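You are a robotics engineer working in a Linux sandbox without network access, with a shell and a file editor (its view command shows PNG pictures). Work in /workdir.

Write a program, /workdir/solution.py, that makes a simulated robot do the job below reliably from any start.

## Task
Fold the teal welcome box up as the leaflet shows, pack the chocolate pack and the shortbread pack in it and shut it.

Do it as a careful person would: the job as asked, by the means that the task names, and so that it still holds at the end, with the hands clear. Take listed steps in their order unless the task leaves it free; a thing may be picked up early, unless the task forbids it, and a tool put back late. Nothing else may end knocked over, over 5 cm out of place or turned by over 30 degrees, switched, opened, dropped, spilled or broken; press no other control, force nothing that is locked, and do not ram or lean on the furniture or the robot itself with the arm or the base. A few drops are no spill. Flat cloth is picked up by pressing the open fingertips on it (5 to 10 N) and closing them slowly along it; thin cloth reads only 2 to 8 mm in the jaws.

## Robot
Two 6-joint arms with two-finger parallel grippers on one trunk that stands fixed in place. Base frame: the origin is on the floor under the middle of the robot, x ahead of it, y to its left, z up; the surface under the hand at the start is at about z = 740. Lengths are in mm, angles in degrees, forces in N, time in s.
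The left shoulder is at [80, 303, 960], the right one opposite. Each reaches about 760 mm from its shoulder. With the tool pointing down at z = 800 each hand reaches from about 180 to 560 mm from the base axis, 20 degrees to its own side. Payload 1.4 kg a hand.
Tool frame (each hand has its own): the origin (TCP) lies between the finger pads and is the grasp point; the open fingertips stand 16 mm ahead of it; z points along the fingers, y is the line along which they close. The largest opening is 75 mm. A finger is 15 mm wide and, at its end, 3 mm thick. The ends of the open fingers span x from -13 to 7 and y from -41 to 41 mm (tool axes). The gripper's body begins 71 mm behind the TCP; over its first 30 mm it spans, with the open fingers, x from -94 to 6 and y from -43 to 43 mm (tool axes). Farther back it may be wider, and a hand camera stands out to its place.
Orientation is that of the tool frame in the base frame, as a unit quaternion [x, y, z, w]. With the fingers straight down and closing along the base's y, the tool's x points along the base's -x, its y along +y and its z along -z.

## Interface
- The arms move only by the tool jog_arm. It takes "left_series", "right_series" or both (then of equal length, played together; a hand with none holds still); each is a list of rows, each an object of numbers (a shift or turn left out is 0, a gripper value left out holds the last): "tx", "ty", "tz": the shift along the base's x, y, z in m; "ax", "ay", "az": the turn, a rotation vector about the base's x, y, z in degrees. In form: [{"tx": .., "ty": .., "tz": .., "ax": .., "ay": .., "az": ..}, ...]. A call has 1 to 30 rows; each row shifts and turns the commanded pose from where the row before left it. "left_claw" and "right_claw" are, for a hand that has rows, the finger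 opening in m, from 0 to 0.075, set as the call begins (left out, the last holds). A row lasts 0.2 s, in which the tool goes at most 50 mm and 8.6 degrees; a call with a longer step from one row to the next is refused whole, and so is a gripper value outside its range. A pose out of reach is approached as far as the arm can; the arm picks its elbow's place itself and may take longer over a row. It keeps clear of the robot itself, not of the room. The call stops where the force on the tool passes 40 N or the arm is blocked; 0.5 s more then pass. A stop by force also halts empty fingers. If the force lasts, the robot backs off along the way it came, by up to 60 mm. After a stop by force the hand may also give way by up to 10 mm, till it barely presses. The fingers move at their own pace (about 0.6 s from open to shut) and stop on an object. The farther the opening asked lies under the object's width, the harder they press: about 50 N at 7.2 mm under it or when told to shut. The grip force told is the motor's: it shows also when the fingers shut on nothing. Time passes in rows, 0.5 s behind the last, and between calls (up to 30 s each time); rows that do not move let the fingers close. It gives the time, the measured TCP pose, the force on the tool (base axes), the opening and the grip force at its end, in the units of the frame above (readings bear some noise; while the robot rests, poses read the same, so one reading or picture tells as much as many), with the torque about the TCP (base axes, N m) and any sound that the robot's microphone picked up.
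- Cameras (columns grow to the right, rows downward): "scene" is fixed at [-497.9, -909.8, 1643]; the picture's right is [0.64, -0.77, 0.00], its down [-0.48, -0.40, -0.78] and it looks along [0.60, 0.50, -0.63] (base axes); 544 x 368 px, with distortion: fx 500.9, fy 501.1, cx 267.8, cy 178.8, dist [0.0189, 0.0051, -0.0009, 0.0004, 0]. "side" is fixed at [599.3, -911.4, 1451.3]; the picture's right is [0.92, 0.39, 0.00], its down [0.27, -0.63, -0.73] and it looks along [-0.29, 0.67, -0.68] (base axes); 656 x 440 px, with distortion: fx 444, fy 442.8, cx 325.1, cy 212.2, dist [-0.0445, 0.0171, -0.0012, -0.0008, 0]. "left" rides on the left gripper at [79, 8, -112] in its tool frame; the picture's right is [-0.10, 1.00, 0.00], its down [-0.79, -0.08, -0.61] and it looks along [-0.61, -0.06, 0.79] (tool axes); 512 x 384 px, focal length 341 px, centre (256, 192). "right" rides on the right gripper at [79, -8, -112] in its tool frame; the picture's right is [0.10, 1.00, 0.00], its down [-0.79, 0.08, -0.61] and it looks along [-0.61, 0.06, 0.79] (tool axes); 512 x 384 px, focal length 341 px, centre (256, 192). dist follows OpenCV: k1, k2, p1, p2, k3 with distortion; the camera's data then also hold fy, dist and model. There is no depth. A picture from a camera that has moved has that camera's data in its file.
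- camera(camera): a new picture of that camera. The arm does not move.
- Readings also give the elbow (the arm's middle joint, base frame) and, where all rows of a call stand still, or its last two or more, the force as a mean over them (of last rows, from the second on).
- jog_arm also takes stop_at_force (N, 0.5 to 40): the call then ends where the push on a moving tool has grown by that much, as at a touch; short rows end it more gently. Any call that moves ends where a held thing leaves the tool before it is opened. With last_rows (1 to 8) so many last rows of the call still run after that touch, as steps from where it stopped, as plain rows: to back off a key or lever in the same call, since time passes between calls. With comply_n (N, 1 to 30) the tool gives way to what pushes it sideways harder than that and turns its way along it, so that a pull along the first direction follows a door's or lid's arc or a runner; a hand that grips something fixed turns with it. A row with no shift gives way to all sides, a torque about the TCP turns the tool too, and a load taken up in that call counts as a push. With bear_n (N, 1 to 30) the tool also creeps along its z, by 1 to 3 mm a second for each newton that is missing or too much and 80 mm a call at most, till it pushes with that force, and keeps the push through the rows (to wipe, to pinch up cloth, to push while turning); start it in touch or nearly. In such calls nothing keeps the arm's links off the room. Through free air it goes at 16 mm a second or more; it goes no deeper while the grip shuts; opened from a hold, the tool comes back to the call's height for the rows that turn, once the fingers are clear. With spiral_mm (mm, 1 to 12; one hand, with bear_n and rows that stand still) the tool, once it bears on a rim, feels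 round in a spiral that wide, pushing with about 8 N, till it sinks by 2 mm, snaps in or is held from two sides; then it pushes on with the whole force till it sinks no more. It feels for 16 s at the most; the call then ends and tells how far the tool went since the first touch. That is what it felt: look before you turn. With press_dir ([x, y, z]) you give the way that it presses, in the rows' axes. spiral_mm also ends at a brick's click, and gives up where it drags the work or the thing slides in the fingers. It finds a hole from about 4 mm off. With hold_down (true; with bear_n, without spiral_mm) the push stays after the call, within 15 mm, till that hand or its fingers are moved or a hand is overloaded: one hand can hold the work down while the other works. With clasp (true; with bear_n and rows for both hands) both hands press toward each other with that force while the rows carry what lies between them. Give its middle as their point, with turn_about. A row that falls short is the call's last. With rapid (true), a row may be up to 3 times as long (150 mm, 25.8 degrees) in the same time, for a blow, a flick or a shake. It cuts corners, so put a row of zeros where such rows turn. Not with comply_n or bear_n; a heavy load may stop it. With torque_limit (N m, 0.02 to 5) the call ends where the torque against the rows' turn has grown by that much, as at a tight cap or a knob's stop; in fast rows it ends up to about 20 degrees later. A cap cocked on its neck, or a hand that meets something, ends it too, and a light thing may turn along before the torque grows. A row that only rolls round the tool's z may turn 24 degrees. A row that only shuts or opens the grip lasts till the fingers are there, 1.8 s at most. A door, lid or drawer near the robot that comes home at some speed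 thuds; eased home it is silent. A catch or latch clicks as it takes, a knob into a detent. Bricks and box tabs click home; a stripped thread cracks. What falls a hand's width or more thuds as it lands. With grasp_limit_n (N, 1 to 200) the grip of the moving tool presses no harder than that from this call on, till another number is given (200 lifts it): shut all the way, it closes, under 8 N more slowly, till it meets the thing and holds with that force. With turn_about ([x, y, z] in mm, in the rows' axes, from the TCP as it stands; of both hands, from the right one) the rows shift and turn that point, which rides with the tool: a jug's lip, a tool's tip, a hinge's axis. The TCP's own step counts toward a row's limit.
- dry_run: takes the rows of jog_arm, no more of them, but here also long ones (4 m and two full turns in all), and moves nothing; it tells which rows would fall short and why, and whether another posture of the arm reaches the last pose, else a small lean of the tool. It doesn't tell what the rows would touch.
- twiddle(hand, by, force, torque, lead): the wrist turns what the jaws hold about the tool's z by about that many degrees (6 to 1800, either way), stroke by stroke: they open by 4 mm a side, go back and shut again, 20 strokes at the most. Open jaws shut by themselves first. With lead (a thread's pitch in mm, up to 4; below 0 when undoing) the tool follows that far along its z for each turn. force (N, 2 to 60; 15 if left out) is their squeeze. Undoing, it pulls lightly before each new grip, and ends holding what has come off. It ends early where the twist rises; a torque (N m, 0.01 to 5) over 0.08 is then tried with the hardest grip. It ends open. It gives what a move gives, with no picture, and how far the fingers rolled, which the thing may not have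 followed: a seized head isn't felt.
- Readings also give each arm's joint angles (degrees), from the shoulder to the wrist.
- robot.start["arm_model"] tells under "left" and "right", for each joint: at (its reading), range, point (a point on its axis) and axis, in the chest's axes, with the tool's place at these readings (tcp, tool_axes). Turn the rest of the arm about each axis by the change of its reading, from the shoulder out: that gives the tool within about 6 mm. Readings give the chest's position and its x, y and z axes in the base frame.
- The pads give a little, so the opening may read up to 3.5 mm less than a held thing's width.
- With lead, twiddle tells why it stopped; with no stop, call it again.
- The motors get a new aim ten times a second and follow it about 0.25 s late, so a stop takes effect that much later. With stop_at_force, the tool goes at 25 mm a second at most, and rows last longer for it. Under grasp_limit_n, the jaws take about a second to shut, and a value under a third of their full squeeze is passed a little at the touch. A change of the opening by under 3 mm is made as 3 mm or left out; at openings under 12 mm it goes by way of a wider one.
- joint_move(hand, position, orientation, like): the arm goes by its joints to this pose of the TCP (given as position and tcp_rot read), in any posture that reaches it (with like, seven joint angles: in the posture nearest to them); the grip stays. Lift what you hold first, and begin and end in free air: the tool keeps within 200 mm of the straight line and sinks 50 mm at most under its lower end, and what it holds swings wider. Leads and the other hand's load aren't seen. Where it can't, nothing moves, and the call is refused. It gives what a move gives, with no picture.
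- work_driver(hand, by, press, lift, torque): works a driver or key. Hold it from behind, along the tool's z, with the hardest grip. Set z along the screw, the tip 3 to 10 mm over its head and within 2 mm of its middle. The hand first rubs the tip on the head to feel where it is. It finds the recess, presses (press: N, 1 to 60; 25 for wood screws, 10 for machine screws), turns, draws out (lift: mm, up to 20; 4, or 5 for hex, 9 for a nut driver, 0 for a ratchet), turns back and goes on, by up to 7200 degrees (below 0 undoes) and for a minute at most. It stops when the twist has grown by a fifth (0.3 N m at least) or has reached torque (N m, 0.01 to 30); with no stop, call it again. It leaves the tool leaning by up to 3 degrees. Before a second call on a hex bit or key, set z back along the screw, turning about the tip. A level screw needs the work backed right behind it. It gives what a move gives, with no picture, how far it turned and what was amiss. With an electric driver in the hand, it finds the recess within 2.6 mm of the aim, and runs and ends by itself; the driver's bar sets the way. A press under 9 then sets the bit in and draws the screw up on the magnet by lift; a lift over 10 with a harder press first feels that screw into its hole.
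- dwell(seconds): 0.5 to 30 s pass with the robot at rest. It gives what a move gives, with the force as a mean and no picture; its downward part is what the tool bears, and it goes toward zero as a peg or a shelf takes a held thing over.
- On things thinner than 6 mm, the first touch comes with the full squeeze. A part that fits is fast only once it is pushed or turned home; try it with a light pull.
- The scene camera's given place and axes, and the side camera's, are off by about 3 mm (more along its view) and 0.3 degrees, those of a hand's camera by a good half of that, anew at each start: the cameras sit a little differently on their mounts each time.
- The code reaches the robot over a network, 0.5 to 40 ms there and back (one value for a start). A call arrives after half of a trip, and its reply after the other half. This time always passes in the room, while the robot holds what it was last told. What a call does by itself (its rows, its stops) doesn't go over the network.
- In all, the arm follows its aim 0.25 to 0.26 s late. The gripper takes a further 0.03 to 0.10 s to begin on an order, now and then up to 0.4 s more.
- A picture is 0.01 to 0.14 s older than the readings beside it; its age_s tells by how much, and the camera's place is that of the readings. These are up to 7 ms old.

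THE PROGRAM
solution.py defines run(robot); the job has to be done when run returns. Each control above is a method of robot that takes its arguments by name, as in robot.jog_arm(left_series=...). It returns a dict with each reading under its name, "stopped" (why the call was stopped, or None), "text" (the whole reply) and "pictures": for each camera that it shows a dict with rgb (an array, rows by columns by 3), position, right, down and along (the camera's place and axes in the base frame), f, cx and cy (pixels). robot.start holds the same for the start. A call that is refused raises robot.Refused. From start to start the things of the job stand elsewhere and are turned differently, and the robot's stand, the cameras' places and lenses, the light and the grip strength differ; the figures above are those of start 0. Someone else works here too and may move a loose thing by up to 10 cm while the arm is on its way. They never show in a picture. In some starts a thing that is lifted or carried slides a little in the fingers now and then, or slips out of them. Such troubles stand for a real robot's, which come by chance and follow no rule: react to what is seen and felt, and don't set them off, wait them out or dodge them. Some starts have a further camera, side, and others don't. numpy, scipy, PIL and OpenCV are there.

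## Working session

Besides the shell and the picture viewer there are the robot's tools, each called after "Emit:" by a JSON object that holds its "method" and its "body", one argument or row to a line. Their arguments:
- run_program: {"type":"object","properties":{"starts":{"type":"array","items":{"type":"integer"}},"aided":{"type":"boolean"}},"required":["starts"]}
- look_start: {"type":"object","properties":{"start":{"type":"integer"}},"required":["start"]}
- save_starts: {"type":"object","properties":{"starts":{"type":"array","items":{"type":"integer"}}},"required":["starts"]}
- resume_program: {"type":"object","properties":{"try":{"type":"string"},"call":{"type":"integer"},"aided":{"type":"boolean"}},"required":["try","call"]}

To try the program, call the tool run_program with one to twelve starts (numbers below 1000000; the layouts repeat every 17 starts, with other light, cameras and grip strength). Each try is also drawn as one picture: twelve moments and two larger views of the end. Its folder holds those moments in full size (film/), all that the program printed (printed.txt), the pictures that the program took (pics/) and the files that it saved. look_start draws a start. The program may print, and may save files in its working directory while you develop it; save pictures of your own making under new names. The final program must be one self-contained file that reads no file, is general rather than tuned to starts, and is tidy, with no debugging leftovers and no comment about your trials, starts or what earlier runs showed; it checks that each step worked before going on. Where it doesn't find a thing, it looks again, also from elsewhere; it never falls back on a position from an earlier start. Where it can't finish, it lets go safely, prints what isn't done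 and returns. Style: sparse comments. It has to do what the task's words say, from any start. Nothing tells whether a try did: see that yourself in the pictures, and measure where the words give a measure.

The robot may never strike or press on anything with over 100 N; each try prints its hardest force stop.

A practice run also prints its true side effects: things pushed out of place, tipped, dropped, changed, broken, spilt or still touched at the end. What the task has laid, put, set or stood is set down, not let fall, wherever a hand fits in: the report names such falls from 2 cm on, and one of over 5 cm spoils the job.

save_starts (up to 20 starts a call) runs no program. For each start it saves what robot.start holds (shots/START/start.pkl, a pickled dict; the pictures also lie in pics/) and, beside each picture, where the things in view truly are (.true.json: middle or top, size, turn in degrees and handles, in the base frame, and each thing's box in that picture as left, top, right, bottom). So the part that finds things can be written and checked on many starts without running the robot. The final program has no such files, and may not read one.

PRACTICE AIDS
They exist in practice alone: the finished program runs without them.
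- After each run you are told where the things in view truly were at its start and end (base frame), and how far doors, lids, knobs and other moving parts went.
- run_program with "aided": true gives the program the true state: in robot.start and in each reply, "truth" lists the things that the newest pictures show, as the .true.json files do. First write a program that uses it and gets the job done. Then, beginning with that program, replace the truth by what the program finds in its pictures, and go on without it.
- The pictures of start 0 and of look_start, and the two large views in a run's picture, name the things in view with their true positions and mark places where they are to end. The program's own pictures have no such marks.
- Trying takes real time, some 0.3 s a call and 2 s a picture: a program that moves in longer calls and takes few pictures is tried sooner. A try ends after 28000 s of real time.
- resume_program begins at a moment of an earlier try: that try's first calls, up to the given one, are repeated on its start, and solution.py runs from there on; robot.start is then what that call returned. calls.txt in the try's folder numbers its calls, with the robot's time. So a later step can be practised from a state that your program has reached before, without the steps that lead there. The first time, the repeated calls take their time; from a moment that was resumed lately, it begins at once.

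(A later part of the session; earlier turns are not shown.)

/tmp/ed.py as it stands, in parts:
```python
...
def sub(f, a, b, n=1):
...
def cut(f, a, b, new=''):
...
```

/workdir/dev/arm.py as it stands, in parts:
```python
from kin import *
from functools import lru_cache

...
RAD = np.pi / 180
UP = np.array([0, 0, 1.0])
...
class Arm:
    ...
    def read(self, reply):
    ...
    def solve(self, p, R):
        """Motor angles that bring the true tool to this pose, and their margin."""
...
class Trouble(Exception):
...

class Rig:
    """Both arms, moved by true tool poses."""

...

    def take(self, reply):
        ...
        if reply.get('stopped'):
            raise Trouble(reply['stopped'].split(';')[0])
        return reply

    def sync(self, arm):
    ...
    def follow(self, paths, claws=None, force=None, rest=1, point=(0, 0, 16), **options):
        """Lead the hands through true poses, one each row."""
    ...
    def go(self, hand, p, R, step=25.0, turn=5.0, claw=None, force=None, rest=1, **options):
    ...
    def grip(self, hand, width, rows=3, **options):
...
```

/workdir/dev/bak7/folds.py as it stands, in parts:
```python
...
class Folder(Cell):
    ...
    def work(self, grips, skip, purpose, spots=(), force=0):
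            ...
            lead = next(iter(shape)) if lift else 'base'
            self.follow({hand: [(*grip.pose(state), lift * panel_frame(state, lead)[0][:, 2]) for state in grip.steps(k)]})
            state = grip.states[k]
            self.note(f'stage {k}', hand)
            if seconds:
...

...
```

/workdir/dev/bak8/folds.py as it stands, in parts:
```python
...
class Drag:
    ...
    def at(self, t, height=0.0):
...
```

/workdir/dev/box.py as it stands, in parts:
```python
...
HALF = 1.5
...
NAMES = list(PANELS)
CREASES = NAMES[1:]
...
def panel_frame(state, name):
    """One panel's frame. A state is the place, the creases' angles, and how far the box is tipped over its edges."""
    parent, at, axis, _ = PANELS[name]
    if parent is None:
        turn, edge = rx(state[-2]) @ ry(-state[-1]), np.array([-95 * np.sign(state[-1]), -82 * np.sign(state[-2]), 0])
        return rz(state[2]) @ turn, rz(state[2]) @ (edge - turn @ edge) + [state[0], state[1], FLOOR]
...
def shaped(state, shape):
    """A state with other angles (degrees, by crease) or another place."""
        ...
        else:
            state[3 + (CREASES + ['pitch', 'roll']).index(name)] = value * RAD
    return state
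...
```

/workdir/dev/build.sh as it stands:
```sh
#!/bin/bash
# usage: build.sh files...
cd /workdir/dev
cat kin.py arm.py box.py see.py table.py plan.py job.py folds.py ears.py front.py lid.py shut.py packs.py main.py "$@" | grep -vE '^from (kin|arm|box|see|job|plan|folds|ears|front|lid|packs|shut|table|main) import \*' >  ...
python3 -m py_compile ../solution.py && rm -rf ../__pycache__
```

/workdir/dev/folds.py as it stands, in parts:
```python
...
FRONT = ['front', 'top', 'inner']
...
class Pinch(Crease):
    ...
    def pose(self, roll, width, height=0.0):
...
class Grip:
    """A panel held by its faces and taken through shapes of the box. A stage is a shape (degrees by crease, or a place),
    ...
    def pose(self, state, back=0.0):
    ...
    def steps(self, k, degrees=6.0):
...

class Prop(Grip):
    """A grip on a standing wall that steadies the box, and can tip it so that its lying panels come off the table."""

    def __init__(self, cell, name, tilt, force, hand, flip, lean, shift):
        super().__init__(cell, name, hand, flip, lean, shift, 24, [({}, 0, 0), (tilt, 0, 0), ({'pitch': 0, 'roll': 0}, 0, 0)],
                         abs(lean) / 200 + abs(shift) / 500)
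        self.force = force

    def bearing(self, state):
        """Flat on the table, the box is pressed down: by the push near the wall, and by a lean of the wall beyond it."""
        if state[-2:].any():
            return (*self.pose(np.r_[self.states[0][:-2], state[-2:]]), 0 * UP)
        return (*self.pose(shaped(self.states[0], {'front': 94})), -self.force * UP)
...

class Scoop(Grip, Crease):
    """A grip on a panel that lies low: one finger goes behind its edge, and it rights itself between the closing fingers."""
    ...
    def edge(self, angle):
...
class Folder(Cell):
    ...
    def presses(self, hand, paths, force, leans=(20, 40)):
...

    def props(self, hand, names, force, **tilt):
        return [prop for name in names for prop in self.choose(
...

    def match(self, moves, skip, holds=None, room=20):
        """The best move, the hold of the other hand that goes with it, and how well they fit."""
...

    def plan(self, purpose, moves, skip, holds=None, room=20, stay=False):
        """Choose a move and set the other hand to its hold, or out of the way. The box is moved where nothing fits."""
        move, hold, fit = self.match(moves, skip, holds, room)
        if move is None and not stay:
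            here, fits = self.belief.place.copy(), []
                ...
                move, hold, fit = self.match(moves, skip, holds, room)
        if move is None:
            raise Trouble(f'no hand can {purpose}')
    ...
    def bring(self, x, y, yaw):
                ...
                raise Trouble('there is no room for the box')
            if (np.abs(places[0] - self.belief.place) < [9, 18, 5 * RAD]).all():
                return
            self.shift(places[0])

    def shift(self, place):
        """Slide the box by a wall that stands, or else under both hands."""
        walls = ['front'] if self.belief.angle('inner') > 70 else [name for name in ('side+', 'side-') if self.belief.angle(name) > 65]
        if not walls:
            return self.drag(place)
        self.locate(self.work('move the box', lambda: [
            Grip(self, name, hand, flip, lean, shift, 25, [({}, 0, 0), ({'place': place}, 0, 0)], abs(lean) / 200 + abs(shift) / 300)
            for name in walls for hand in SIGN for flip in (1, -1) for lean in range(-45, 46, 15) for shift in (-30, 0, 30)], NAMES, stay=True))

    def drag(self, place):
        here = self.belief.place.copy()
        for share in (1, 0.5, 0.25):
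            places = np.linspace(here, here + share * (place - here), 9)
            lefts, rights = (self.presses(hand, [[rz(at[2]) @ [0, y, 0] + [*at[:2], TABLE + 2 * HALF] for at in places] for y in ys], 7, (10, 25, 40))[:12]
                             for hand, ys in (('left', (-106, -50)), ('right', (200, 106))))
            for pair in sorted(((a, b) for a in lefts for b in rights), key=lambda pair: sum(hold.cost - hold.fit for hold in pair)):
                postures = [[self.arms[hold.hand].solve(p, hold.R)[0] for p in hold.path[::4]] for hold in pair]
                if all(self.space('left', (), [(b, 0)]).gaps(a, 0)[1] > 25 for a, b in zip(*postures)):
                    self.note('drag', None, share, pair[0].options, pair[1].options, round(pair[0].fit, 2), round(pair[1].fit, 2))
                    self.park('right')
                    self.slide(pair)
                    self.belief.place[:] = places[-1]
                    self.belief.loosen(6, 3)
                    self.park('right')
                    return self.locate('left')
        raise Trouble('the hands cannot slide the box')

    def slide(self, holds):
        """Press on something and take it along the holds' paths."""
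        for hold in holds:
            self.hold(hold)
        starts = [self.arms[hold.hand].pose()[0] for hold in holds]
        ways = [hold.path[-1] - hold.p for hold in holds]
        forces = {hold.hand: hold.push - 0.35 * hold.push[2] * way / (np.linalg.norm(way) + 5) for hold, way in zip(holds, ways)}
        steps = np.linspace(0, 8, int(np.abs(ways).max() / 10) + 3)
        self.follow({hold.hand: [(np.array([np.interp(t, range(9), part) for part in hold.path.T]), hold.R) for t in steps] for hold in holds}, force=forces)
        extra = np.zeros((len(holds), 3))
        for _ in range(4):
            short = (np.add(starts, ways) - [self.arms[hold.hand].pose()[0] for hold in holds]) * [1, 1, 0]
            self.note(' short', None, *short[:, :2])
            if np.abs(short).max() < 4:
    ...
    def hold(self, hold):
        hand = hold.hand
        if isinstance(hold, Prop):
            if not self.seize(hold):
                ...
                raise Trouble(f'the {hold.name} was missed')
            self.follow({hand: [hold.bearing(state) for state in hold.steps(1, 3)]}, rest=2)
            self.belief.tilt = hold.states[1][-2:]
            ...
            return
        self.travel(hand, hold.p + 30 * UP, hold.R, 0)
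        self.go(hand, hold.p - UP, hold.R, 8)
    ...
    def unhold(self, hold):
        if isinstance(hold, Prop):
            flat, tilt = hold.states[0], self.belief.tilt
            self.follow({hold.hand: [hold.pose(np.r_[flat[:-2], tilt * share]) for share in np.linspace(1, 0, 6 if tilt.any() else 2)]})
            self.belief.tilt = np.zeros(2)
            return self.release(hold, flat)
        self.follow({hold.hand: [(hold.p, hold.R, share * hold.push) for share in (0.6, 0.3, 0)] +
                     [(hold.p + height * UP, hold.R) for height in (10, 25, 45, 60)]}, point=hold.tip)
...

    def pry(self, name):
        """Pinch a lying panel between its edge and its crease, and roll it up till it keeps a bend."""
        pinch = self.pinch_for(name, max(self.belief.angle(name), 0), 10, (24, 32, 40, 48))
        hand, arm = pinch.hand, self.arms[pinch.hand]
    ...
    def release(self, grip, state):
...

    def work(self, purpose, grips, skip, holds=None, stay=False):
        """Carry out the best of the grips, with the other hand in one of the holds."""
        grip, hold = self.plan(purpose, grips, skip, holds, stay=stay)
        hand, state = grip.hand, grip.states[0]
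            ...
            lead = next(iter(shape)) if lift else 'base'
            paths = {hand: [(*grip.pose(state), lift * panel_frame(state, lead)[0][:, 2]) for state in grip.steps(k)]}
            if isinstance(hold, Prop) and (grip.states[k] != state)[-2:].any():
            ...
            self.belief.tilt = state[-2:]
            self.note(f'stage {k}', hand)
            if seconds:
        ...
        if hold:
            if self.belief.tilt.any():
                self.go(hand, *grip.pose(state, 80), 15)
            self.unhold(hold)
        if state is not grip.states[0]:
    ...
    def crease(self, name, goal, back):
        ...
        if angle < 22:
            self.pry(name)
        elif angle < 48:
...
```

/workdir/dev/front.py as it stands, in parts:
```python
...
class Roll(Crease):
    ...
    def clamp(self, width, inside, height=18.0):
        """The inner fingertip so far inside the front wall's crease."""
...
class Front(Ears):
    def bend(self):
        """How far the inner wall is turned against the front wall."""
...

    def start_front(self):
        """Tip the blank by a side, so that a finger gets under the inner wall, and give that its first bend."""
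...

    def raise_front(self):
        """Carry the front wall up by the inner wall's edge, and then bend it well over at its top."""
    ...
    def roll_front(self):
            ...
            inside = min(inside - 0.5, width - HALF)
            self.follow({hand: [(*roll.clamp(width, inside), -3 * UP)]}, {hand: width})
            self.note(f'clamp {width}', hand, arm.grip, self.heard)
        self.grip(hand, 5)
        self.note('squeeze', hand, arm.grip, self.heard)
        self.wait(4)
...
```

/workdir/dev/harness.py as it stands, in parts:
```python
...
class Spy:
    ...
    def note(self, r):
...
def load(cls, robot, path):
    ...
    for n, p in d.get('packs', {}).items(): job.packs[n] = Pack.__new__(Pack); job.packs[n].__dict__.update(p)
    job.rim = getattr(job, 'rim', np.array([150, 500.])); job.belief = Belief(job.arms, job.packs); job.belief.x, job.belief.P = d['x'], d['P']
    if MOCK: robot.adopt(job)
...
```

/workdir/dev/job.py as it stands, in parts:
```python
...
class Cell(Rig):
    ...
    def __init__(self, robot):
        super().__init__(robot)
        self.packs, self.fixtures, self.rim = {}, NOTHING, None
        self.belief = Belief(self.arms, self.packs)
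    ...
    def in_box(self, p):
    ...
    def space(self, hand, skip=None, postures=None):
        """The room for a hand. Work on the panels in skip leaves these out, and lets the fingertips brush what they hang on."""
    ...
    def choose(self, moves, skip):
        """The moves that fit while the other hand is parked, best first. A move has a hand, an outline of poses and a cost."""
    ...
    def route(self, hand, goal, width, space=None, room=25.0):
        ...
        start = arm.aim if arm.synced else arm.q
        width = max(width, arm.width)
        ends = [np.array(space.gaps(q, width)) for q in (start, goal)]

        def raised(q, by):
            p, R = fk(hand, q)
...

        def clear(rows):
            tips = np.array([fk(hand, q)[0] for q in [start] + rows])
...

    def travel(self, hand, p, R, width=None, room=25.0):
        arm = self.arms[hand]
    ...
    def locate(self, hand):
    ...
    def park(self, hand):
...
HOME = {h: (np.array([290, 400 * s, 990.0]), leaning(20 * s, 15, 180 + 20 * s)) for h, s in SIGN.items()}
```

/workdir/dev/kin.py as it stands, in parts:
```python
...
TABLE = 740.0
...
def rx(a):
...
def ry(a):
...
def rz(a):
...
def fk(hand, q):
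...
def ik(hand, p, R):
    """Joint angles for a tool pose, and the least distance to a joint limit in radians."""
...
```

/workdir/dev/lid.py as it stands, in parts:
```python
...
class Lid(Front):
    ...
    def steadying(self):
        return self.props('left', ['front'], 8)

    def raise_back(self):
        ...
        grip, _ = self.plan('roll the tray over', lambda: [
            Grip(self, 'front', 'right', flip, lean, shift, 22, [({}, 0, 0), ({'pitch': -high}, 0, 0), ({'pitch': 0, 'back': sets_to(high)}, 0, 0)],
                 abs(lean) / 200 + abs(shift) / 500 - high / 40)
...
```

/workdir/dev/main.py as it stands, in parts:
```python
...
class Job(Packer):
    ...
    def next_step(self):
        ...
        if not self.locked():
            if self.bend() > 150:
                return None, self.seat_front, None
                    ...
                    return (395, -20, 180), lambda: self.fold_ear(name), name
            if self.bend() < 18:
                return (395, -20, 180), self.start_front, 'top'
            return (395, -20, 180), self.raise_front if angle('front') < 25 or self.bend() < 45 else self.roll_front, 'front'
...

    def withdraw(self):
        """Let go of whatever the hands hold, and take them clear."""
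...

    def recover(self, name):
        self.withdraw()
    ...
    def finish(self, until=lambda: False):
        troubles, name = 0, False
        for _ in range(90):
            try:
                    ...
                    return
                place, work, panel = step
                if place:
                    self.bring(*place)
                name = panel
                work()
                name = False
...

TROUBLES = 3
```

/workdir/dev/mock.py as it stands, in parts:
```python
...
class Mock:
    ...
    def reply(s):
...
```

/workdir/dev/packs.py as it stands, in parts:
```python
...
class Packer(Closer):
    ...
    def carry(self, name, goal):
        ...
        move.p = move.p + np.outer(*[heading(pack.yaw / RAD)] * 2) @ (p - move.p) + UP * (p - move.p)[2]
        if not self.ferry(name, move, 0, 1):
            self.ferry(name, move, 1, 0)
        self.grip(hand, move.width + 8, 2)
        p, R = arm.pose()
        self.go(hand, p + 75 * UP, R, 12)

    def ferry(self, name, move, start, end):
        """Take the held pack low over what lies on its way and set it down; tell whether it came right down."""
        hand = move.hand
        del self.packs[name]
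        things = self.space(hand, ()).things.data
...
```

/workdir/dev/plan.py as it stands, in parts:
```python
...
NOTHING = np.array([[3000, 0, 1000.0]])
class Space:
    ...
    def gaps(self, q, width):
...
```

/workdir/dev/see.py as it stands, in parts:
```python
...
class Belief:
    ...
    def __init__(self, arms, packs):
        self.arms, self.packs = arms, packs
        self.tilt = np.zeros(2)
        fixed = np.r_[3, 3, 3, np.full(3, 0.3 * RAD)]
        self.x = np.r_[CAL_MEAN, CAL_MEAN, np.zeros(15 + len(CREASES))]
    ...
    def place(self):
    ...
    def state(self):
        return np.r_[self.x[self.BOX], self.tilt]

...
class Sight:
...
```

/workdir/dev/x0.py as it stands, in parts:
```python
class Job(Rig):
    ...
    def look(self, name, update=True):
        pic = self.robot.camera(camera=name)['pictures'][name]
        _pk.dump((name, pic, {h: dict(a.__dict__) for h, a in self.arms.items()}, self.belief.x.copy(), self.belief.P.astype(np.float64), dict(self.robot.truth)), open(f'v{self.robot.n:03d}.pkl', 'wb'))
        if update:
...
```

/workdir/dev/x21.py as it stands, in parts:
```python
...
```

```bash
cd /workdir/dev && mkdir -p bak9 && cp kin.py arm.py box.py see.py table.py plan.py job.py folds.py ears.py front.py lid.py shut.py packs.py main.py bak9/ && cat > /tmp/e.py <<'EOF'
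exec(open('/tmp/ed.py').read())
# tilt removal
sub('see.py', "        self.tilt = np.zeros(2)\n", "")
sub('see.py', "np.r_[self.x[self.BOX], self.tilt]", "np.r_[self.x[self.BOX], 0]")
sub('box.py', "and how far the box is tipped over its edges.", "and how far the box is rolled over its back edge.")
sub('box.py', "turn, edge = rx(state[-2]) @ ry(-state[-1]), np.array([-95 * np.sign(state[-1]), -82 * np.sign(state[-2]), 0])", "turn, edge = rx(-state[-1]), np.array([0, 82.0, 0])")
sub('box.py', "(CREASES + ['pitch', 'roll'])", "(CREASES + ['roll'])")
sub('lid.py', "({'pitch': -high}, 0, 0), ({'pitch': 0, 'back'", "({'roll': high}, 0, 0), ({'roll': 0, 'back'")
sub('lid.py', "return self.props('left', ['front'], 8)", "return self.choose([Prop(self, flip, lean, shift) for flip in (1, -1) for lean in range(-45, 46, 15) for shift in (-30, 0, 30)], FRONT)")
cut('folds.py', 'class Prop(Grip):', 'class Scoop', '''class Prop(Grip):
    """A grip on the finished front wall that keeps the tray down: by a push near the wall, and by the wall's lean beyond it."""

    def __init__(self, cell, flip, lean, shift):
        super().__init__(cell, 'front', 'left', flip, lean, shift, 24, [({}, 0, 0)] * 2, abs(lean) / 200 + abs(shift) / 500)
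        self.bearing = (*self.pose(shaped(self.states[0], {'front': 94})), -8 * UP)

    def stance(self):
        return [self.pose(self.states[0])]


''')
cut('folds.py', "    def props(self", "    def match(self")
cut('folds.py', "            self.follow({hand: [hold.bearing(state) for", "        self.travel(hand, hold.p + 30", "            return self.follow({hand: [hold.bearing]}, rest=2)\n")
cut('folds.py', "            flat, tilt = hold.states[0]", "        self.follow({hold.hand: [(hold.p, hold.R, share", "            self.follow({hold.hand: hold.stance() * 2})\n            return self.release(hold, hold.states[0])\n")
cut('folds.py', "            paths = {hand: [(*grip.pose(state), lift", "            self.note(f'stage", """            self.follow({hand: [(*grip.pose(state), lift * panel_frame(state, lead)[0][:, 2]) for state in grip.steps(k)]})
            state = grip.states[k]
""")
sub('folds.py', """            if self.belief.tilt.any():
                self.go(hand, *grip.pose(state, 80), 15)
""", "")
sub('main.py', "        self.belief.tilt = np.zeros(2)\n", "")
# pry for the top crease
sub('folds.py', """    def pry(self, name):""", """    def pry(self, name, rest):""")
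sub('folds.py', "max(self.belief.angle(name), 0), 10, (24", "max(rest, 0), 10, (24")
sub('folds.py', "            self.pry(name)", "            self.pry(name, angle)")
cut('front.py', "    def start_front(self):", "    def raise_front(self):")
sub('main.py', """            if self.bend() < 18:
                return (395, -20, 180), self.start_front, 'top'""", """            if self.bend() < 22:
                return (395, -20, 180), lambda: self.pry('top', self.bend()), 'top'""")
sub('main.py', "if self.bend() > 150:", "if self.bend() > 150 and angle('front') > 78:")
# slips
sub('arm.py', "class Rig:", "class Slip(Trouble):\n    pass\n\n\nclass Rig:")
sub('arm.py', "raise Trouble(reply['stopped'].split(';')[0])", "raise (Slip if 'left the tool' in reply['stopped'] else Trouble)(reply['stopped'].split(';')[0])")
sub('arm.py', "from functools import lru_cache", "from contextlib import suppress\nfrom functools import lru_cache")
sub('front.py', """            self.follow({hand: [(*roll.clamp(width, inside), -3 * UP)]}, {hand: width})
""", """            with suppress(Slip):
                self.follow({hand: [(*roll.clamp(width, inside), -3 * UP)]}, {hand: width})
""")
sub('front.py', """        self.grip(hand, 5)
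""", """        with suppress(Slip):
            self.grip(hand, 5)
""")
# route
cut('job.py', "        width = max(width, arm.width)\n        ends", "        def raised", "        first_width = max(width, arm.width)\n        ends = np.array([space.gaps(start, first_width), space.gaps(goal, width)])\n\n")
cut('job.py', "        def clear(rows):", "    def travel(", """        def clear(rows, slack):
            tips = np.array([fk(hand, q)[0] for q in [start] + rows])
            gone = np.cumsum(np.linalg.norm(np.diff(tips, axis=0), axis=1))
            for q, s in zip(rows, gone):
                need = np.minimum(room, (ends + 0.25 * np.maximum([[s - slack], [gone[-1] - s - slack]], 0)).min(0) - 3)
                if (np.array(space.gaps(q, first_width if s < 120 else width)) < need).any():
                    return False
            return True
        home = ik(hand, *HOME[hand])[0]
        detours = [(0, 0, []), (0, 60, []), (60, 0, []), (60, 60, []), (120, 120, []), (200, 200, []),
                   (60, 60, [home]), (140, 140, [home]), (220, 220, [home])]
        for slack, (first, last, via) in [(0, detour) for detour in detours] + [(70, detour) for detour in detours[3:]]:
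            stops = [start] + ([raised(start, first)] if first else []) + via + ([raised(goal, last)] if last else []) + [goal]
            if clear([q for a, b in zip(stops, stops[1:]) for q in joint_line(hand, a, b, 20, 5)], slack):
                return [q for a, b in zip(stops, stops[1:]) for q in joint_line(hand, a, b)]
        return None

""")
EOF
python3 /tmp/e.py && grep -n "tilt\|pitch" mock.py off.py
```

```text
(no output)
```

```bash
cd /workdir/dev && cat > /tmp/e.py <<'EOF'
exec(open('/tmp/ed.py').read())
cut('main.py', "    def withdraw(self):", "    def recover(", '''    def back_off(self, hand, rise):
        """Let go, and draw the fingers back along themselves, or else as nearly so as there is room."""
        arm, space = self.arms[hand], self.space(hand)
        if arm.width > 0.8:
            self.grip(hand, arm.width + 28)
        p, R = arm.pose()
        least = min(space.gaps(arm.q, arm.width)[1] - 3, 15)
        for back, up in ((90, rise), (60, rise + 20), (35, rise + 45), (0, 60), (20, 20)):
            q, margin = arm.solve(p - back * R[:, 2] + up * UP, R)
            if margin > 0.03 and space.gaps(q, arm.width)[1] > least:
                return self.go(hand, p - back * R[:, 2] + up * UP, R, 10)

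    def withdraw(self):
        """Take the hands clear, that one last which holds the box down."""
        for hand in sorted(SIGN, key=lambda hand: hand == self.holder):
            arm = self.arms[hand]
            for tries in range(4):
                try:
                    self.sync(arm)
                    if tries or self.space(hand).gaps(arm.q, arm.width)[0] < 60:
                        self.back_off(hand, 40 * bool(tries))
                    self.park(hand)
                    break
                except Trouble as trouble:
                    self.note('withdraw', None, trouble)

''')
sub('job.py', "self.packs, self.fixtures, self.rim = {}, NOTHING, None", "self.packs, self.fixtures, self.rim, self.holder = {}, NOTHING, None, None")
sub('folds.py', """        hand = hold.hand
        if isinstance(hold, Prop):""", """        hand = self.holder = hold.hand
        if isinstance(hold, Prop):""")
sub('harness.py', "job.rim = getattr(", "job.holder = None; job.rim = getattr(")
sub('packs.py', """        if not self.ferry(name, move, 0, 1):
            self.ferry(name, move, 1, 0)
""", """        try:
            if not self.ferry(name, move, 0, 1):
                self.ferry(name, move, 1, 0)
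        except Trouble:
            with suppress(Trouble):
                p, R = arm.pose()
                if arm.grip > 5 and arm.width > 40 and p[2] > move.p[2] + 8:
                    self.go(hand, np.r_[p[:2], move.p[2]], R, 5, stop_at_force=12)
            raise
""")
# shift is never fatal
sub('folds.py', """                return
            self.shift(places[0])
""", """                return
            if not self.shift(places[0]):
                return
""")
sub('folds.py', """            if (np.abs(places[0] - self.belief.place) < [9, 18, 5 * RAD]).all():
                return
            if not self.shift(places[0]):
                return
""", """            if (np.abs(places[0] - self.belief.place) < [9, 18, 5 * RAD]).all() or not self.shift(places[0]):
                return
""")
cut('folds.py', "    def shift(self, place):", "    def slide(", '''    def shift(self, place):
        """Slide the box toward a place, by a wall that stands or else under both hands; tell whether there was a way."""
        walls = ['front'] if self.belief.angle('inner') > 70 else [name for name in ('side+', 'side-') if self.belief.angle(name) > 65]
        way = place - self.belief.place
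        return any(self.tow(walls, self.belief.place + share * way) if walls else self.drag(self.belief.place + share * way) for share in (1, 0.5, 0.25))

    def tow(self, walls, place):
        def grips():
            return [Grip(self, name, hand, flip, lean, shift, 25, [({}, 0, 0), ({'place': place}, 0, 0)], abs(lean) / 200 + abs(shift) / 300)
                    for name in walls for hand in SIGN for flip in (1, -1) for lean in range(-45, 46, 15) for shift in (-30, 0, 30)]
        if not self.choose(grips(), NAMES):
            return False
        self.locate(self.work('move the box', grips, NAMES))
        return True

    def drag(self, place):
        """The fingertips press far apart, and that one harder which has the longer way."""
        places = np.linspace(self.belief.place, place, 9)
        paths = {y: np.array([rz(at[2]) @ [0, y, 0] + [*at[:2], TABLE + 2 * HALF] for at in places]) for y in (-160, -106, -50, 106, 200, 303)}
        ways = {y: np.linalg.norm(path[-1] - path[0]) + 1 for y, path in paths.items()}
        holds = {hand: [] for hand in SIGN}
        for y, path in paths.items():
            hand = 'left' if y < 0 else 'right'
            for hold in self.presses(hand, [path], 5 + 6 * ways[y] / max(ways.values()), (10, 25, 40))[:5]:
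                hold.cost -= abs(y) / 400
                holds[hand].append(hold)
        for pair in sorted(((a, b) for a in holds['left'] for b in holds['right']), key=lambda pair: sum(hold.cost - hold.fit for hold in pair)):
            postures = [[self.arms[hold.hand].solve(p, hold.R)[0] for p in hold.path[::4]] for hold in pair]
            if all(self.space('left', (), [(b, 0)]).gaps(a, 0)[1] > 25 for a, b in zip(*postures)):
                self.note('drag', None, [(hold.options, self.in_box(hold.p)[1].round(), round(hold.push[2]), round(hold.fit, 2)) for hold in pair])
                self.park('right')
                self.slide(pair)
                self.belief.place[:] = place
                self.belief.loosen(6, 3)
                self.park('right')
                self.locate('left')
                return True
        return False

''')
sub('folds.py', "def plan(self, purpose, moves, skip, holds=None, room=20, stay=False):", "def plan(self, purpose, moves, skip, holds=None, room=20):")
sub('folds.py', "if move is None and not stay:", "if move is None:")
sub('folds.py', "def work(self, purpose, grips, skip, holds=None, stay=False):", "def work(self, purpose, grips, skip, holds=None):")
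sub('folds.py', "holds, stay=stay)", "holds)")
# dev limit on repeats
sub('main.py', """                place, work, panel = step
""", """                place, work, panel = step
                done[panel] = done.get(panel, 0) + 1
                if done[panel] > REPEATS:
                    return self.note('LOOP', None, panel)
""")
sub('main.py', "        troubles, name = 0, False\n", "        troubles, name, done = 0, False, {}\n")
sub('main.py', "TROUBLES = 3", "TROUBLES, REPEATS = 3, 8")
EOF
python3 /tmp/e.py && ./build.sh harness.py xb.py x21.py && time python3 mock.py 7 2>&1 | tail -60 | cut -c1-170; cat mock.py | head -50
```

```text
7 mock calls 41 sim 48 real 4
import os, sys, runpy, time, pickle, json, glob, numpy as np
S = int(sys.argv[1]) if len(sys.argv) > 1 else None
D = f'/tmp/mock{"" if S is None else S}'
os.environ['MOCK'] = '1'; os.makedirs(D, exist_ok=True); os.chdir(D)
from scipy.spatial.transform import Rotation as Rot
G = runpy.run_path('/workdir/solution.py'); G = G['run'].__globals__
class Mock:
    class Refused(Exception): pass
    def __init__(s): s.start = {} if S is None else pickle.load(open(f'/workdir/shots/{S}/start.pkl', 'rb')); s.t = 0; s.n = 0
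    def adopt(s, job): s.job = job; s.w = {h: a.width for h, a in job.arms.items()}
    def reply(s):
        r = {'stopped': None, 'text': '', 'time': s.t}; s.n += 1
        for h, a in s.job.arms.items():
            p, R = G['fk'](h, a.aim)
            r.update({h + '_position': p, h + '_tcp_rot': Rot.from_matrix(R).as_quat(), h + '_width': s.w[h], h + '_wrist_force': [0, 0, 20], h + '_grip_force': 9})
        return r
    def jog_arm(s, **k):
        for h in s.w:
            if h + '_claw' in k: assert 0 <= k[h + '_claw'] <= .075 and h + '_series' in k; s.w[h] = 9 if k[h + '_claw'] == .003 else max(k[h + '_claw'] * 1000, 2)
            s.t += .2 * len(k.get(h + '_series', []))
        return s.reply()
    def joint_move(s, **k): return s.reply()
    def dwell(s, seconds): s.t += seconds; return s.reply()
m = Mock(); t = time.time()
Job = G['Job']
def explore(J):
    m.adopt(J)
    T = {t['name']: t for f in glob.glob(f'/workdir/shots/{S}/pics/*.true.json') for t in json.load(open(f))['things']}
    b = T['teal welcome box']; J.belief.place[:] = [*b['centre'][:2], b['yaw'] * G['RAD']]
    J.fixtures = G['surface'](G['leaflet_corners'](pickle.load(open('/workdir/dev/leaflets.pkl', 'rb'))[S]), 12)
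    J.rim = np.array([270 if S in (1, 2, 4, 5, 8, 11, 12, 16) else 160, 352.])
    J.belief.P *= 0.01
    for n, size in G['PACKS'].items(): t = T[n + ' pack']; J.packs[n] = G['Pack'](size, t['centre'], t['yaw'] * G['RAD'])
    J.park('left'); J.park('right')
Job.explore = explore
Job.spot_pack = lambda J, name: J.packs[name]
Job.survey = lambda J, *a, **k: True
seat = Job.seat_front
def seat2(J): seat(J); J.heard += 'click click'
Job.seat_front = seat2
pry = Job.pry
def pry2(J, name): pry(J, name); J.belief.expect(name, 22, 1)
Job.pry = pry2
try: G['run'](m)
finally: print(S, 'mock calls', m.n, 'sim', round(m.t), 'real', round(time.time() - t))
real	0m4.741s
user	0m4.800s
sys	0m0.077s
```

```bash
cd /workdir/dev && sed -i "s/def pry2(J, name): pry(J, name); J.belief.expect(name, 22, 1)/def pry2(J, name, rest): pry(J, name, rest); J.belief.expect(name, 26, 1)/" mock.py && cat M; (time python3 mock.py 7) 2>&1 | tail -4; sed 's/np.float64//g' /tmp/mock7/log.txt | grep -vE "bear|roll [0-9]|stage|shut|held|closed|over|short|clamp|checkpoint|press [0-9]|hook|lid [0-9]" | cut -c1-170
```

```text
#!/bin/bash
/workdir/dev/L ${1:-170} ${2:-400} 's/ T \([0-9]*,-*[0-9]*\) y/ \1 y/; s/; the commanded.*//; s/np.float64//g; s/\(\.[0-9]\)[0-9]\{4,\}/\1/g; s/  */ /g' | grep -vE "${3:-^look| nip}"

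real	1m16.792s
user	1m16.902s
sys	0m0.040s
2 carry  chocolate ('left', -1, 0, 0, 0) 1 
7 took tip [-228.2 -198.2    4.3] w 46.5 9 
15 carried tip [-302.4 -198.4    4. ] w 46.5 9 -0.889317650020871 
22 took tip [ -98.  -228.     4.2] w 48.5 9 
28 carried tip [-178.6 -261.5    3.4] w 48.5 9 -1.2326320100224848 
30 drag  [(('left', -60, 10, 180), (-45.0), -9, 1), (('right', -60, 10, 180), (306.0), -9, 1)] 
41 bend the side-  ('right', 1, -25, 0, 48, 10) None 1 
74 take hold of the side-  ('right', 1, -30, 35, {'side-': 140}) None 0.82 
84 move the box  ('left', -1, 45, 0, {'place': array([428. , -20. ,  -3.1])}) None 1 
91 bend the side+  ('right', -1, 35, 0, 40, 10) None 1 
122 take hold of the side+  ('left', 1, -45, 0, {'side+': 130}) None 1 
134 move the box  ('left', 1, 0, 0, {'place': array([395. , -20. ,  -3.1])}) None 1 
140 turn the front ear+  ('left', 1, (90.0), 117, {'front ear+': 60}) ('right', -60, 20, 180) 0.67 
153 turn the front ear+  ('left', -1, (90.0), 117, {'front ear+': 142}) ('right', 60, 20, 180) 1 
166 turn the front ear-  ('left', -1, (-75.0), -117, {'front ear-': 142}) ('right', 60, 20, 180) 0.85 
179 turn the back ear+  ('right', 1, (-60.0), 117, {'back ear+': 142}) ('left', -30, 40, 270) 0.29 
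192 turn the back ear-  ('right', 1, (75.0), -117, {'back ear-': 142}) ('left', -60, 40, 180) 1 
205 bend the top  ('left', -1, 25, 0, 32, 10) None 0.45 
234 raise the front  ('left', -1, 45, 0, {'top': 77}) ('right', 60, 40, 180) 0.6 
254 roll the inner wall in  ('left', -1, 0, 28) ('right', 60, 20, 180) 1 
277 squeeze tip [  5.1 -76.8  20.6] w 5.0 9  
279 open tip [  5.1 -76.8  20.6] w 19.0 9  
281 off tip [  5.8 -77.2 125.4] w 19.0 
281 press the front wall home  ('left', -1, 0) None 1 
292 move the box  ('left', -1, 0, 0, {'place': array([400. ,  10. ,  -3.1])}) None 1 
304 roll tip [ -5.5  49.9 162.1] w 9 [70.1 -0.2  0.3] 
308 take hold of the flap  ('right', 1, -45, 0, {'back': 50, 'flap': (0.0)}) ('left', -1, 0, 0, {}) 0.75 
330 move the box  ('left', -1, 0, 0, {'place': array([420.,  20.,  -3.])}) None 1 
337 turn the wing+  ('right', -1, 45, 222, {'wing+': 110}) ('left', -1, 0, 0, {}) 0.75 
354 move the box  ('left', -1, 0, 0, {'place': array([400. ,  30. ,  -3.5])}) None 1 
361 turn the wing-  ('right', 1, -60, 222, {'wing-': 110}) ('left', -1, 0, 0, {}) 0.38 
378 lay the lid down  (0, 10) ('left', -1, 30, 0, {}) 1 
390 move the box  ('left', -1, 0, 0, {'place': array([400. ,  10. ,  -3.2])}) None 1 
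397 bend the wing-  ('right', 1, 12, 222, 36, 34) None 1 
422 bend the wing+  ('right', -1, 12, 205, 36, 34) None 0.85 
446 move the box  ('left', -1, 0, 0, {'place': array([400. ,  10. ,  -3.1])}) None 1 
453 take hold of the flap  ('right', 1, -30, -25, {'back': 50, 'flap': (67.35000000000001)}) ('left', -1, 45, 0, {}) 0.97 
472 carry  chocolate ('left', -1, -10, 0, 1) 0.37 
478 took tip [ -89.  -294.5    6.1] w 46.5 9 
486 carried tip [-38.1   2.4   8.3] w 46.5 9 -0.7760025832594692 
493 took tip [  52.3 -294.3    4.8] w 48.5 9 
501 carried tip [36.4  1.8  6.8] w 48.5 9 -0.9643934767557312 
513 narrow tip [  7.  -45.9 118. ] w 50.0 -0.494273017460378 
521 home 2 tip [  5.5 -62.   63.3] w 50.0 [ 0  0 20] 
522 home 4 tip [  5.3 -62.1  63.4] w 50.0 [ 0  0 20] 
523 home 7 tip [  5.3 -62.   63.5] w 50.0 [ 0  0 20] 
525 free tip [  6.5 -61.  160.6] w 50.0 
cpu 76 calls 527 time 798.0000000000003
```

```bash
cd /workdir/dev && ./build.sh harness.py xb.py x21.py
```

```text
(no output)
```

Emit:
{"method": "run_program", "body": {
  "starts": [7,13,10],
  "aided": true
}}

```text
start 7: the program ran to its end; ended at 1840 s after 961 calls; force stops 0; side effects: none; picture: runs/078_start7/film.png
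truly, at the start (base frame, mm): teal welcome box middle [308.0, -10.0, 741.0], turned -153.0 degrees; chocolate pack middle [421.0, 267.0, 749.0], turned 93.0 degrees; teal welcome box inside top [309.0, -12.0, 743.0], turned -153.0 degrees; shortbread pack middle [294.0, 238.0, 750.0], turned 8.0 degrees; teal welcome box right side middle [205.0, -63.0, 741.0], turned to 0.0 degrees (shut 90.0, open 0.0); teal welcome box front wall middle [259.0, 84.0, 741.0], turned to -0.0 degrees (shut 90.0, open 0.0); teal welcome box wall top middle [246.0, 109.0, 741.0], turned to -0.0 degrees (shut 90.0, open 0.0); teal welcome box right front ear middle [155.0, 32.0, 741.0], turned to -0.0 degrees (shut 90.0, open 0.0); teal welcome box back wall middle [357.0, -104.0, 741.0], turned to -0.0 degrees (shut 90.0, open 0.0); teal welcome box right back ear middle [254.0, -157.0, 741.0], turned to 0.0 degrees (shut 90.0, open 0.0); teal welcome box inner wall middle [234.0, 133.0, 741.0], turned to 0.0 degrees (shut 90.0, open 0.0); teal welcome box left side middle [411.0, 43.0, 741.0], turned to 0.0 degrees (shut 90.0, open 0.0); teal welcome box left front ear middle [361.0, 139.0, 741.0], turned to -0.0 degrees (shut 90.0, open 0.0); teal welcome box left back ear middle [459.0, -51.0, 741.0], turned to 0.0 degrees (shut 90.0, open 0.0); teal welcome box lid middle [403.0, -194.0, 741.0], turned to 0.0 degrees (shut 90.0, open 0.0); teal welcome box right lid wing middle [311.0, -246.0, 741.0], turned to 0.0 degrees (shut 90.0, open 0.0)
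truly, at the end (base frame, mm): teal welcome box middle [399.0, 24.0, 741.0], turned 180.0 degrees; chocolate pack middle [348.0, 325.0, 749.0], turned -179.0 degrees; teal welcome box inside top [399.0, 22.0, 743.0], turned 180.0 degrees; shortbread pack middle [487.0, 322.0, 750.0], turned -1.0 degrees; teal welcome box wall top middle [399.0, 102.0, 791.0], turned to 78.8 degrees (shut 90.0, open 0.0); teal welcome box inner wall middle [399.0, 98.0, 768.0], turned to 100.2 degrees (shut 90.0, open 0.0); teal welcome box front wall middle [399.0, 105.0, 766.0], turned to 89.5 degrees (shut 90.0, open 0.0); teal welcome box right front ear middle [336.0, 102.0, 767.0], turned to 89.6 degrees (shut 90.0, open 0.0); teal welcome box lid flap middle [398.0, -266.0, 792.0], turned to 56.8 degrees (shut 90.0, open 0.0); teal welcome box left front ear middle [462.0, 102.0, 767.0], turned to 89.6 degrees (shut 90.0, open 0.0); teal welcome box right side middle [307.0, 24.0, 766.0], turned to 88.8 degrees (shut 90.0, open 0.0); teal welcome box right lid wing middle [311.0, -182.0, 781.0], turned to 88.5 degrees (shut 90.0, open 0.0); teal welcome box left side middle [491.0, 23.0, 766.0], turned to 88.8 degrees (shut 90.0, open 0.0); teal welcome box lid middle [398.0, -182.0, 762.0], turned to -0.9 degrees (shut 90.0, open 0.0); teal welcome box right back ear middle [334.0, -58.0, 767.0], turned to 83.1 degrees (shut 90.0, open 0.0); teal welcome box left back ear middle [463.0, -58.0, 767.0], turned to 84.1 degrees (shut 90.0, open 0.0)
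truly, parts that move: teal welcome box right side turns from 90 (shut) to 0 (open) degrees: 0 at the start, 0 to 126.9 on the way, 88.8 at the end; teal welcome box front wall turns from 90 (shut) to 0 (open) degrees: -0 at the start, -0.3 to 92.9 on the way, 89.5 at the end; teal welcome box wall top turns from 90 (shut) to 0 (open) degrees: -0 at the start, -0.2 to 98.1 on the way, 78.8 at the end; teal welcome box right front ear turns from 90 (shut) to 0 (open) degrees: -0 at the start, -0.1 to 141.5 on the way, 89.6 at the end; teal welcome box back wall turns from 90 (shut) to 0 (open) degrees: -0 at the start, -1.1 to 83.5 on the way, 9.7 at the end; teal welcome box right back ear turns from 90 (shut) to 0 (open) degrees: 0 at the start, -1.1 to 140.6 on the way, 83.1 at the end; teal welcome box inner wall turns from 90 (shut) to 0 (open) degrees: 0 at the start, -1 to 108.3 on the way, 100.2 at the end; teal welcome box left side turns from 90 (shut) to 0 (open) degrees: 0 at the start, 0 to 139.2 on the way, 88.8 at the end

start 13: the program ran to its end; ended at 1209 s after 665 calls; force stops 3, the hardest at 40 N; side effects: gift inner is still touched; picture: runs/078_start13/film.png
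truly, at the start (base frame, mm): teal welcome box middle [413.0, -302.0, 741.0], turned 167.0 degrees; chocolate pack middle [485.0, 5.0, 749.0], turned 21.0 degrees; teal welcome box inside top [412.0, -303.0, 743.0], turned 167.0 degrees; shortbread pack middle [347.0, 136.0, 750.0], turned -162.0 degrees; teal welcome box right side middle [300.0, -275.0, 741.0], turned to 0.0 degrees (shut 90.0, open 0.0); teal welcome box right front ear middle [324.0, -170.0, 741.0], turned to -0.0 degrees (shut 90.0, open 0.0); teal welcome box right back ear middle [276.0, -378.0, 741.0], turned to 0.0 degrees (shut 90.0, open 0.0); teal welcome box front wall middle [437.0, -198.0, 741.0], turned to -0.0 degrees (shut 90.0, open 0.0); teal welcome box back wall middle [388.0, -405.0, 741.0], turned to -0.0 degrees (shut 90.0, open 0.0); teal welcome box wall top middle [443.0, -171.0, 741.0], turned to -0.0 degrees (shut 90.0, open 0.0); teal welcome box inner wall middle [450.0, -144.0, 741.0], turned to 0.0 degrees (shut 90.0, open 0.0); teal welcome box right lid wing middle [261.0, -482.0, 741.0], turned to 0.0 degrees (shut 90.0, open 0.0); teal welcome box left side middle [526.0, -328.0, 741.0], turned to 0.0 degrees (shut 90.0, open 0.0); teal welcome box lid middle [365.0, -503.0, 741.0], turned to 0.0 degrees (shut 90.0, open 0.0); teal welcome box left front ear middle [550.0, -224.0, 741.0], turned to -0.0 degrees (shut 90.0, open 0.0); teal welcome box left back ear middle [501.0, -431.0, 741.0], turned to 0.0 degrees (shut 90.0, open 0.0)
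truly, at the end (base frame, mm): teal welcome box middle [396.0, -15.0, 741.0], turned -180.0 degrees; chocolate pack middle [489.0, 308.0, 749.0], turned 1.0 degrees; teal welcome box inside top [396.0, -17.0, 743.0], turned -180.0 degrees; shortbread pack middle [351.0, 304.0, 750.0], turned -179.0 degrees; teal welcome box inner wall middle [395.0, 79.0, 787.0], turned to 90.6 degrees (shut 90.0, open 0.0); teal welcome box wall top middle [395.0, 102.0, 779.0], turned to 33.8 degrees (shut 90.0, open 0.0); teal welcome box front wall middle [395.0, 84.0, 759.0], turned to 44.5 degrees (shut 90.0, open 0.0); teal welcome box left front ear middle [457.0, 65.0, 766.0], turned to 87.4 degrees (shut 90.0, open 0.0); teal welcome box right front ear middle [333.0, 61.0, 766.0], turned to 94.3 degrees (shut 90.0, open 0.0); teal welcome box left side middle [487.0, -15.0, 766.0], turned to 90.6 degrees (shut 90.0, open 0.0); teal welcome box right side middle [304.0, -15.0, 766.0], turned to 89.2 degrees (shut 90.0, open 0.0); teal welcome box left back ear middle [460.0, -96.0, 766.0], turned to 83.1 degrees (shut 90.0, open 0.0); teal welcome box right back ear middle [332.0, -97.0, 766.0], turned to 83.0 degrees (shut 90.0, open 0.0); teal welcome box back wall middle [396.0, -121.0, 742.0], turned to 0.0 degrees (shut 90.0, open 0.0); teal welcome box lid flap middle [397.0, -319.0, 742.0], turned to 0.1 degrees (shut 90.0, open 0.0); teal welcome box lid middle [397.0, -222.0, 742.0], turned to -0.0 degrees (shut 90.0, open 0.0)
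truly, parts that move: teal welcome box right side turns from 90 (shut) to 0 (open) degrees: 0 at the start, 0 to 127.4 on the way, 89.2 at the end; teal welcome box right front ear turns from 90 (shut) to 0 (open) degrees: -0 at the start, -0.8 to 138.8 on the way, 94.3 at the end; teal welcome box right back ear turns from 90 (shut) to 0 (open) degrees: 0 at the start, -1.3 to 141.6 on the way, 83 at the end; teal welcome box front wall turns from 90 (shut) to 0 (open) degrees: -0 at the start, -0.2 to 91.3 on the way, 44.5 at the end; teal welcome box back wall turns from 90 (shut) to 0 (open) degrees: -0 at the start, -3.4 to 2.5 on the way, 0 at the end; teal welcome box wall top turns from 90 (shut) to 0 (open) degrees: -0 at the start, -0.2 to 58.2 on the way, 33.8 at the end; teal welcome box inner wall turns from 90 (shut) to 0 (open) degrees: 0 at the start, -0.7 to 124.2 on the way, 90.6 at the end; teal welcome box right lid wing turns from 90 (shut) to 0 (open) degrees: 0 at the start, 0 to 0.4 on the way, 0.3 at the end

start 10: the program ran to its end; ended at 1354 s after 767 calls; force stops 1, the hardest at 40 N; side effects: gift inner is still touched; picture: runs/078_start10/film.png
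truly, at the start (base frame, mm): teal welcome box middle [354.0, -43.0, 741.0], turned 177.0 degrees; chocolate pack middle [479.0, 314.0, 749.0], turned 81.0 degrees; teal welcome box inside top [354.0, -45.0, 743.0], turned 177.0 degrees; shortbread pack middle [265.0, 203.0, 750.0], turned 0.0 degrees; teal welcome box right side middle [238.0, -37.0, 741.0], turned to 0.0 degrees (shut 90.0, open 0.0); teal welcome box inner wall middle [363.0, 118.0, 741.0], turned to 0.0 degrees (shut 90.0, open 0.0); teal welcome box right front ear middle [244.0, 70.0, 741.0], turned to -0.0 degrees (shut 90.0, open 0.0); teal welcome box wall top middle [362.0, 91.0, 741.0], turned to -0.0 degrees (shut 90.0, open 0.0); teal welcome box right back ear middle [232.0, -142.0, 741.0], turned to 0.0 degrees (shut 90.0, open 0.0); teal welcome box front wall middle [360.0, 63.0, 741.0], turned to -0.0 degrees (shut 90.0, open 0.0); teal welcome box back wall middle [348.0, -150.0, 741.0], turned to -0.0 degrees (shut 90.0, open 0.0); teal welcome box left side middle [470.0, -50.0, 741.0], turned to 0.0 degrees (shut 90.0, open 0.0); teal welcome box right lid wing middle [237.0, -248.0, 741.0], turned to 0.0 degrees (shut 90.0, open 0.0); teal welcome box left front ear middle [476.0, 57.0, 741.0], turned to -0.0 degrees (shut 90.0, open 0.0); teal welcome box left back ear middle [464.0, -155.0, 741.0], turned to 0.0 degrees (shut 90.0, open 0.0); teal welcome box lid middle [342.0, -250.0, 741.0], turned to 0.0 degrees (shut 90.0, open 0.0)
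truly, at the end (base frame, mm): teal welcome box middle [402.0, -31.0, 741.0], turned 178.0 degrees; chocolate pack middle [479.0, 314.0, 749.0], turned 81.0 degrees; teal welcome box inside top [402.0, -33.0, 743.0], turned 178.0 degrees; shortbread pack middle [354.0, 325.0, 750.0], turned 0.0 degrees; teal welcome box inner wall middle [405.0, 54.0, 790.0], turned to 76.6 degrees (shut 90.0, open 0.0); teal welcome box wall top middle [406.0, 78.0, 785.0], turned to 45.4 degrees (shut 90.0, open 0.0); teal welcome box front wall middle [405.0, 65.0, 761.0], turned to 54.0 degrees (shut 90.0, open 0.0); teal welcome box left front ear middle [467.0, 46.0, 766.0], turned to 87.8 degrees (shut 90.0, open 0.0); teal welcome box right front ear middle [343.0, 50.0, 766.0], turned to 88.3 degrees (shut 90.0, open 0.0); teal welcome box left side middle [493.0, -35.0, 766.0], turned to 90.4 degrees (shut 90.0, open 0.0); teal welcome box right side middle [311.0, -28.0, 766.0], turned to 90.9 degrees (shut 90.0, open 0.0); teal welcome box left back ear middle [463.0, -115.0, 766.0], turned to 82.6 degrees (shut 90.0, open 0.0); teal welcome box right back ear middle [335.0, -111.0, 766.0], turned to 82.5 degrees (shut 90.0, open 0.0); teal welcome box back wall middle [398.0, -138.0, 742.0], turned to -0.0 degrees (shut 90.0, open 0.0); teal welcome box lid flap middle [390.0, -335.0, 742.0], turned to 0.1 degrees (shut 90.0, open 0.0); teal welcome box lid middle [394.0, -238.0, 741.0], turned to 0.0 degrees (shut 90.0, open 0.0)
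truly, parts that move: teal welcome box right side turns from 90 (shut) to 0 (open) degrees: 0 at the start, 0 to 136.1 on the way, 90.9 at the end; teal welcome box inner wall turns from 90 (shut) to 0 (open) degrees: 0 at the start, -0.3 to 110 on the way, 76.6 at the end; teal welcome box right front ear turns from 90 (shut) to 0 (open) degrees: -0 at the start, -3.3 to 141.1 on the way, 88.3 at the end; teal welcome box wall top turns from 90 (shut) to 0 (open) degrees: -0 at the start, -0.2 to 94.3 on the way, 45.4 at the end; teal welcome box right back ear turns from 90 (shut) to 0 (open) degrees: 0 at the start, -3.3 to 141.6 on the way, 82.5 at the end; teal welcome box front wall turns from 90 (shut) to 0 (open) degrees: -0 at the start, -0.3 to 92.2 on the way, 54 at the end; teal welcome box back wall turns from 90 (shut) to 0 (open) degrees: -0 at the start, -1 to 1.7 on the way, -0 at the end; teal welcome box left side turns from 90 (shut) to 0 (open) degrees: 0 at the start, 0 to 138.9 on the way, 90.4 at the end
```

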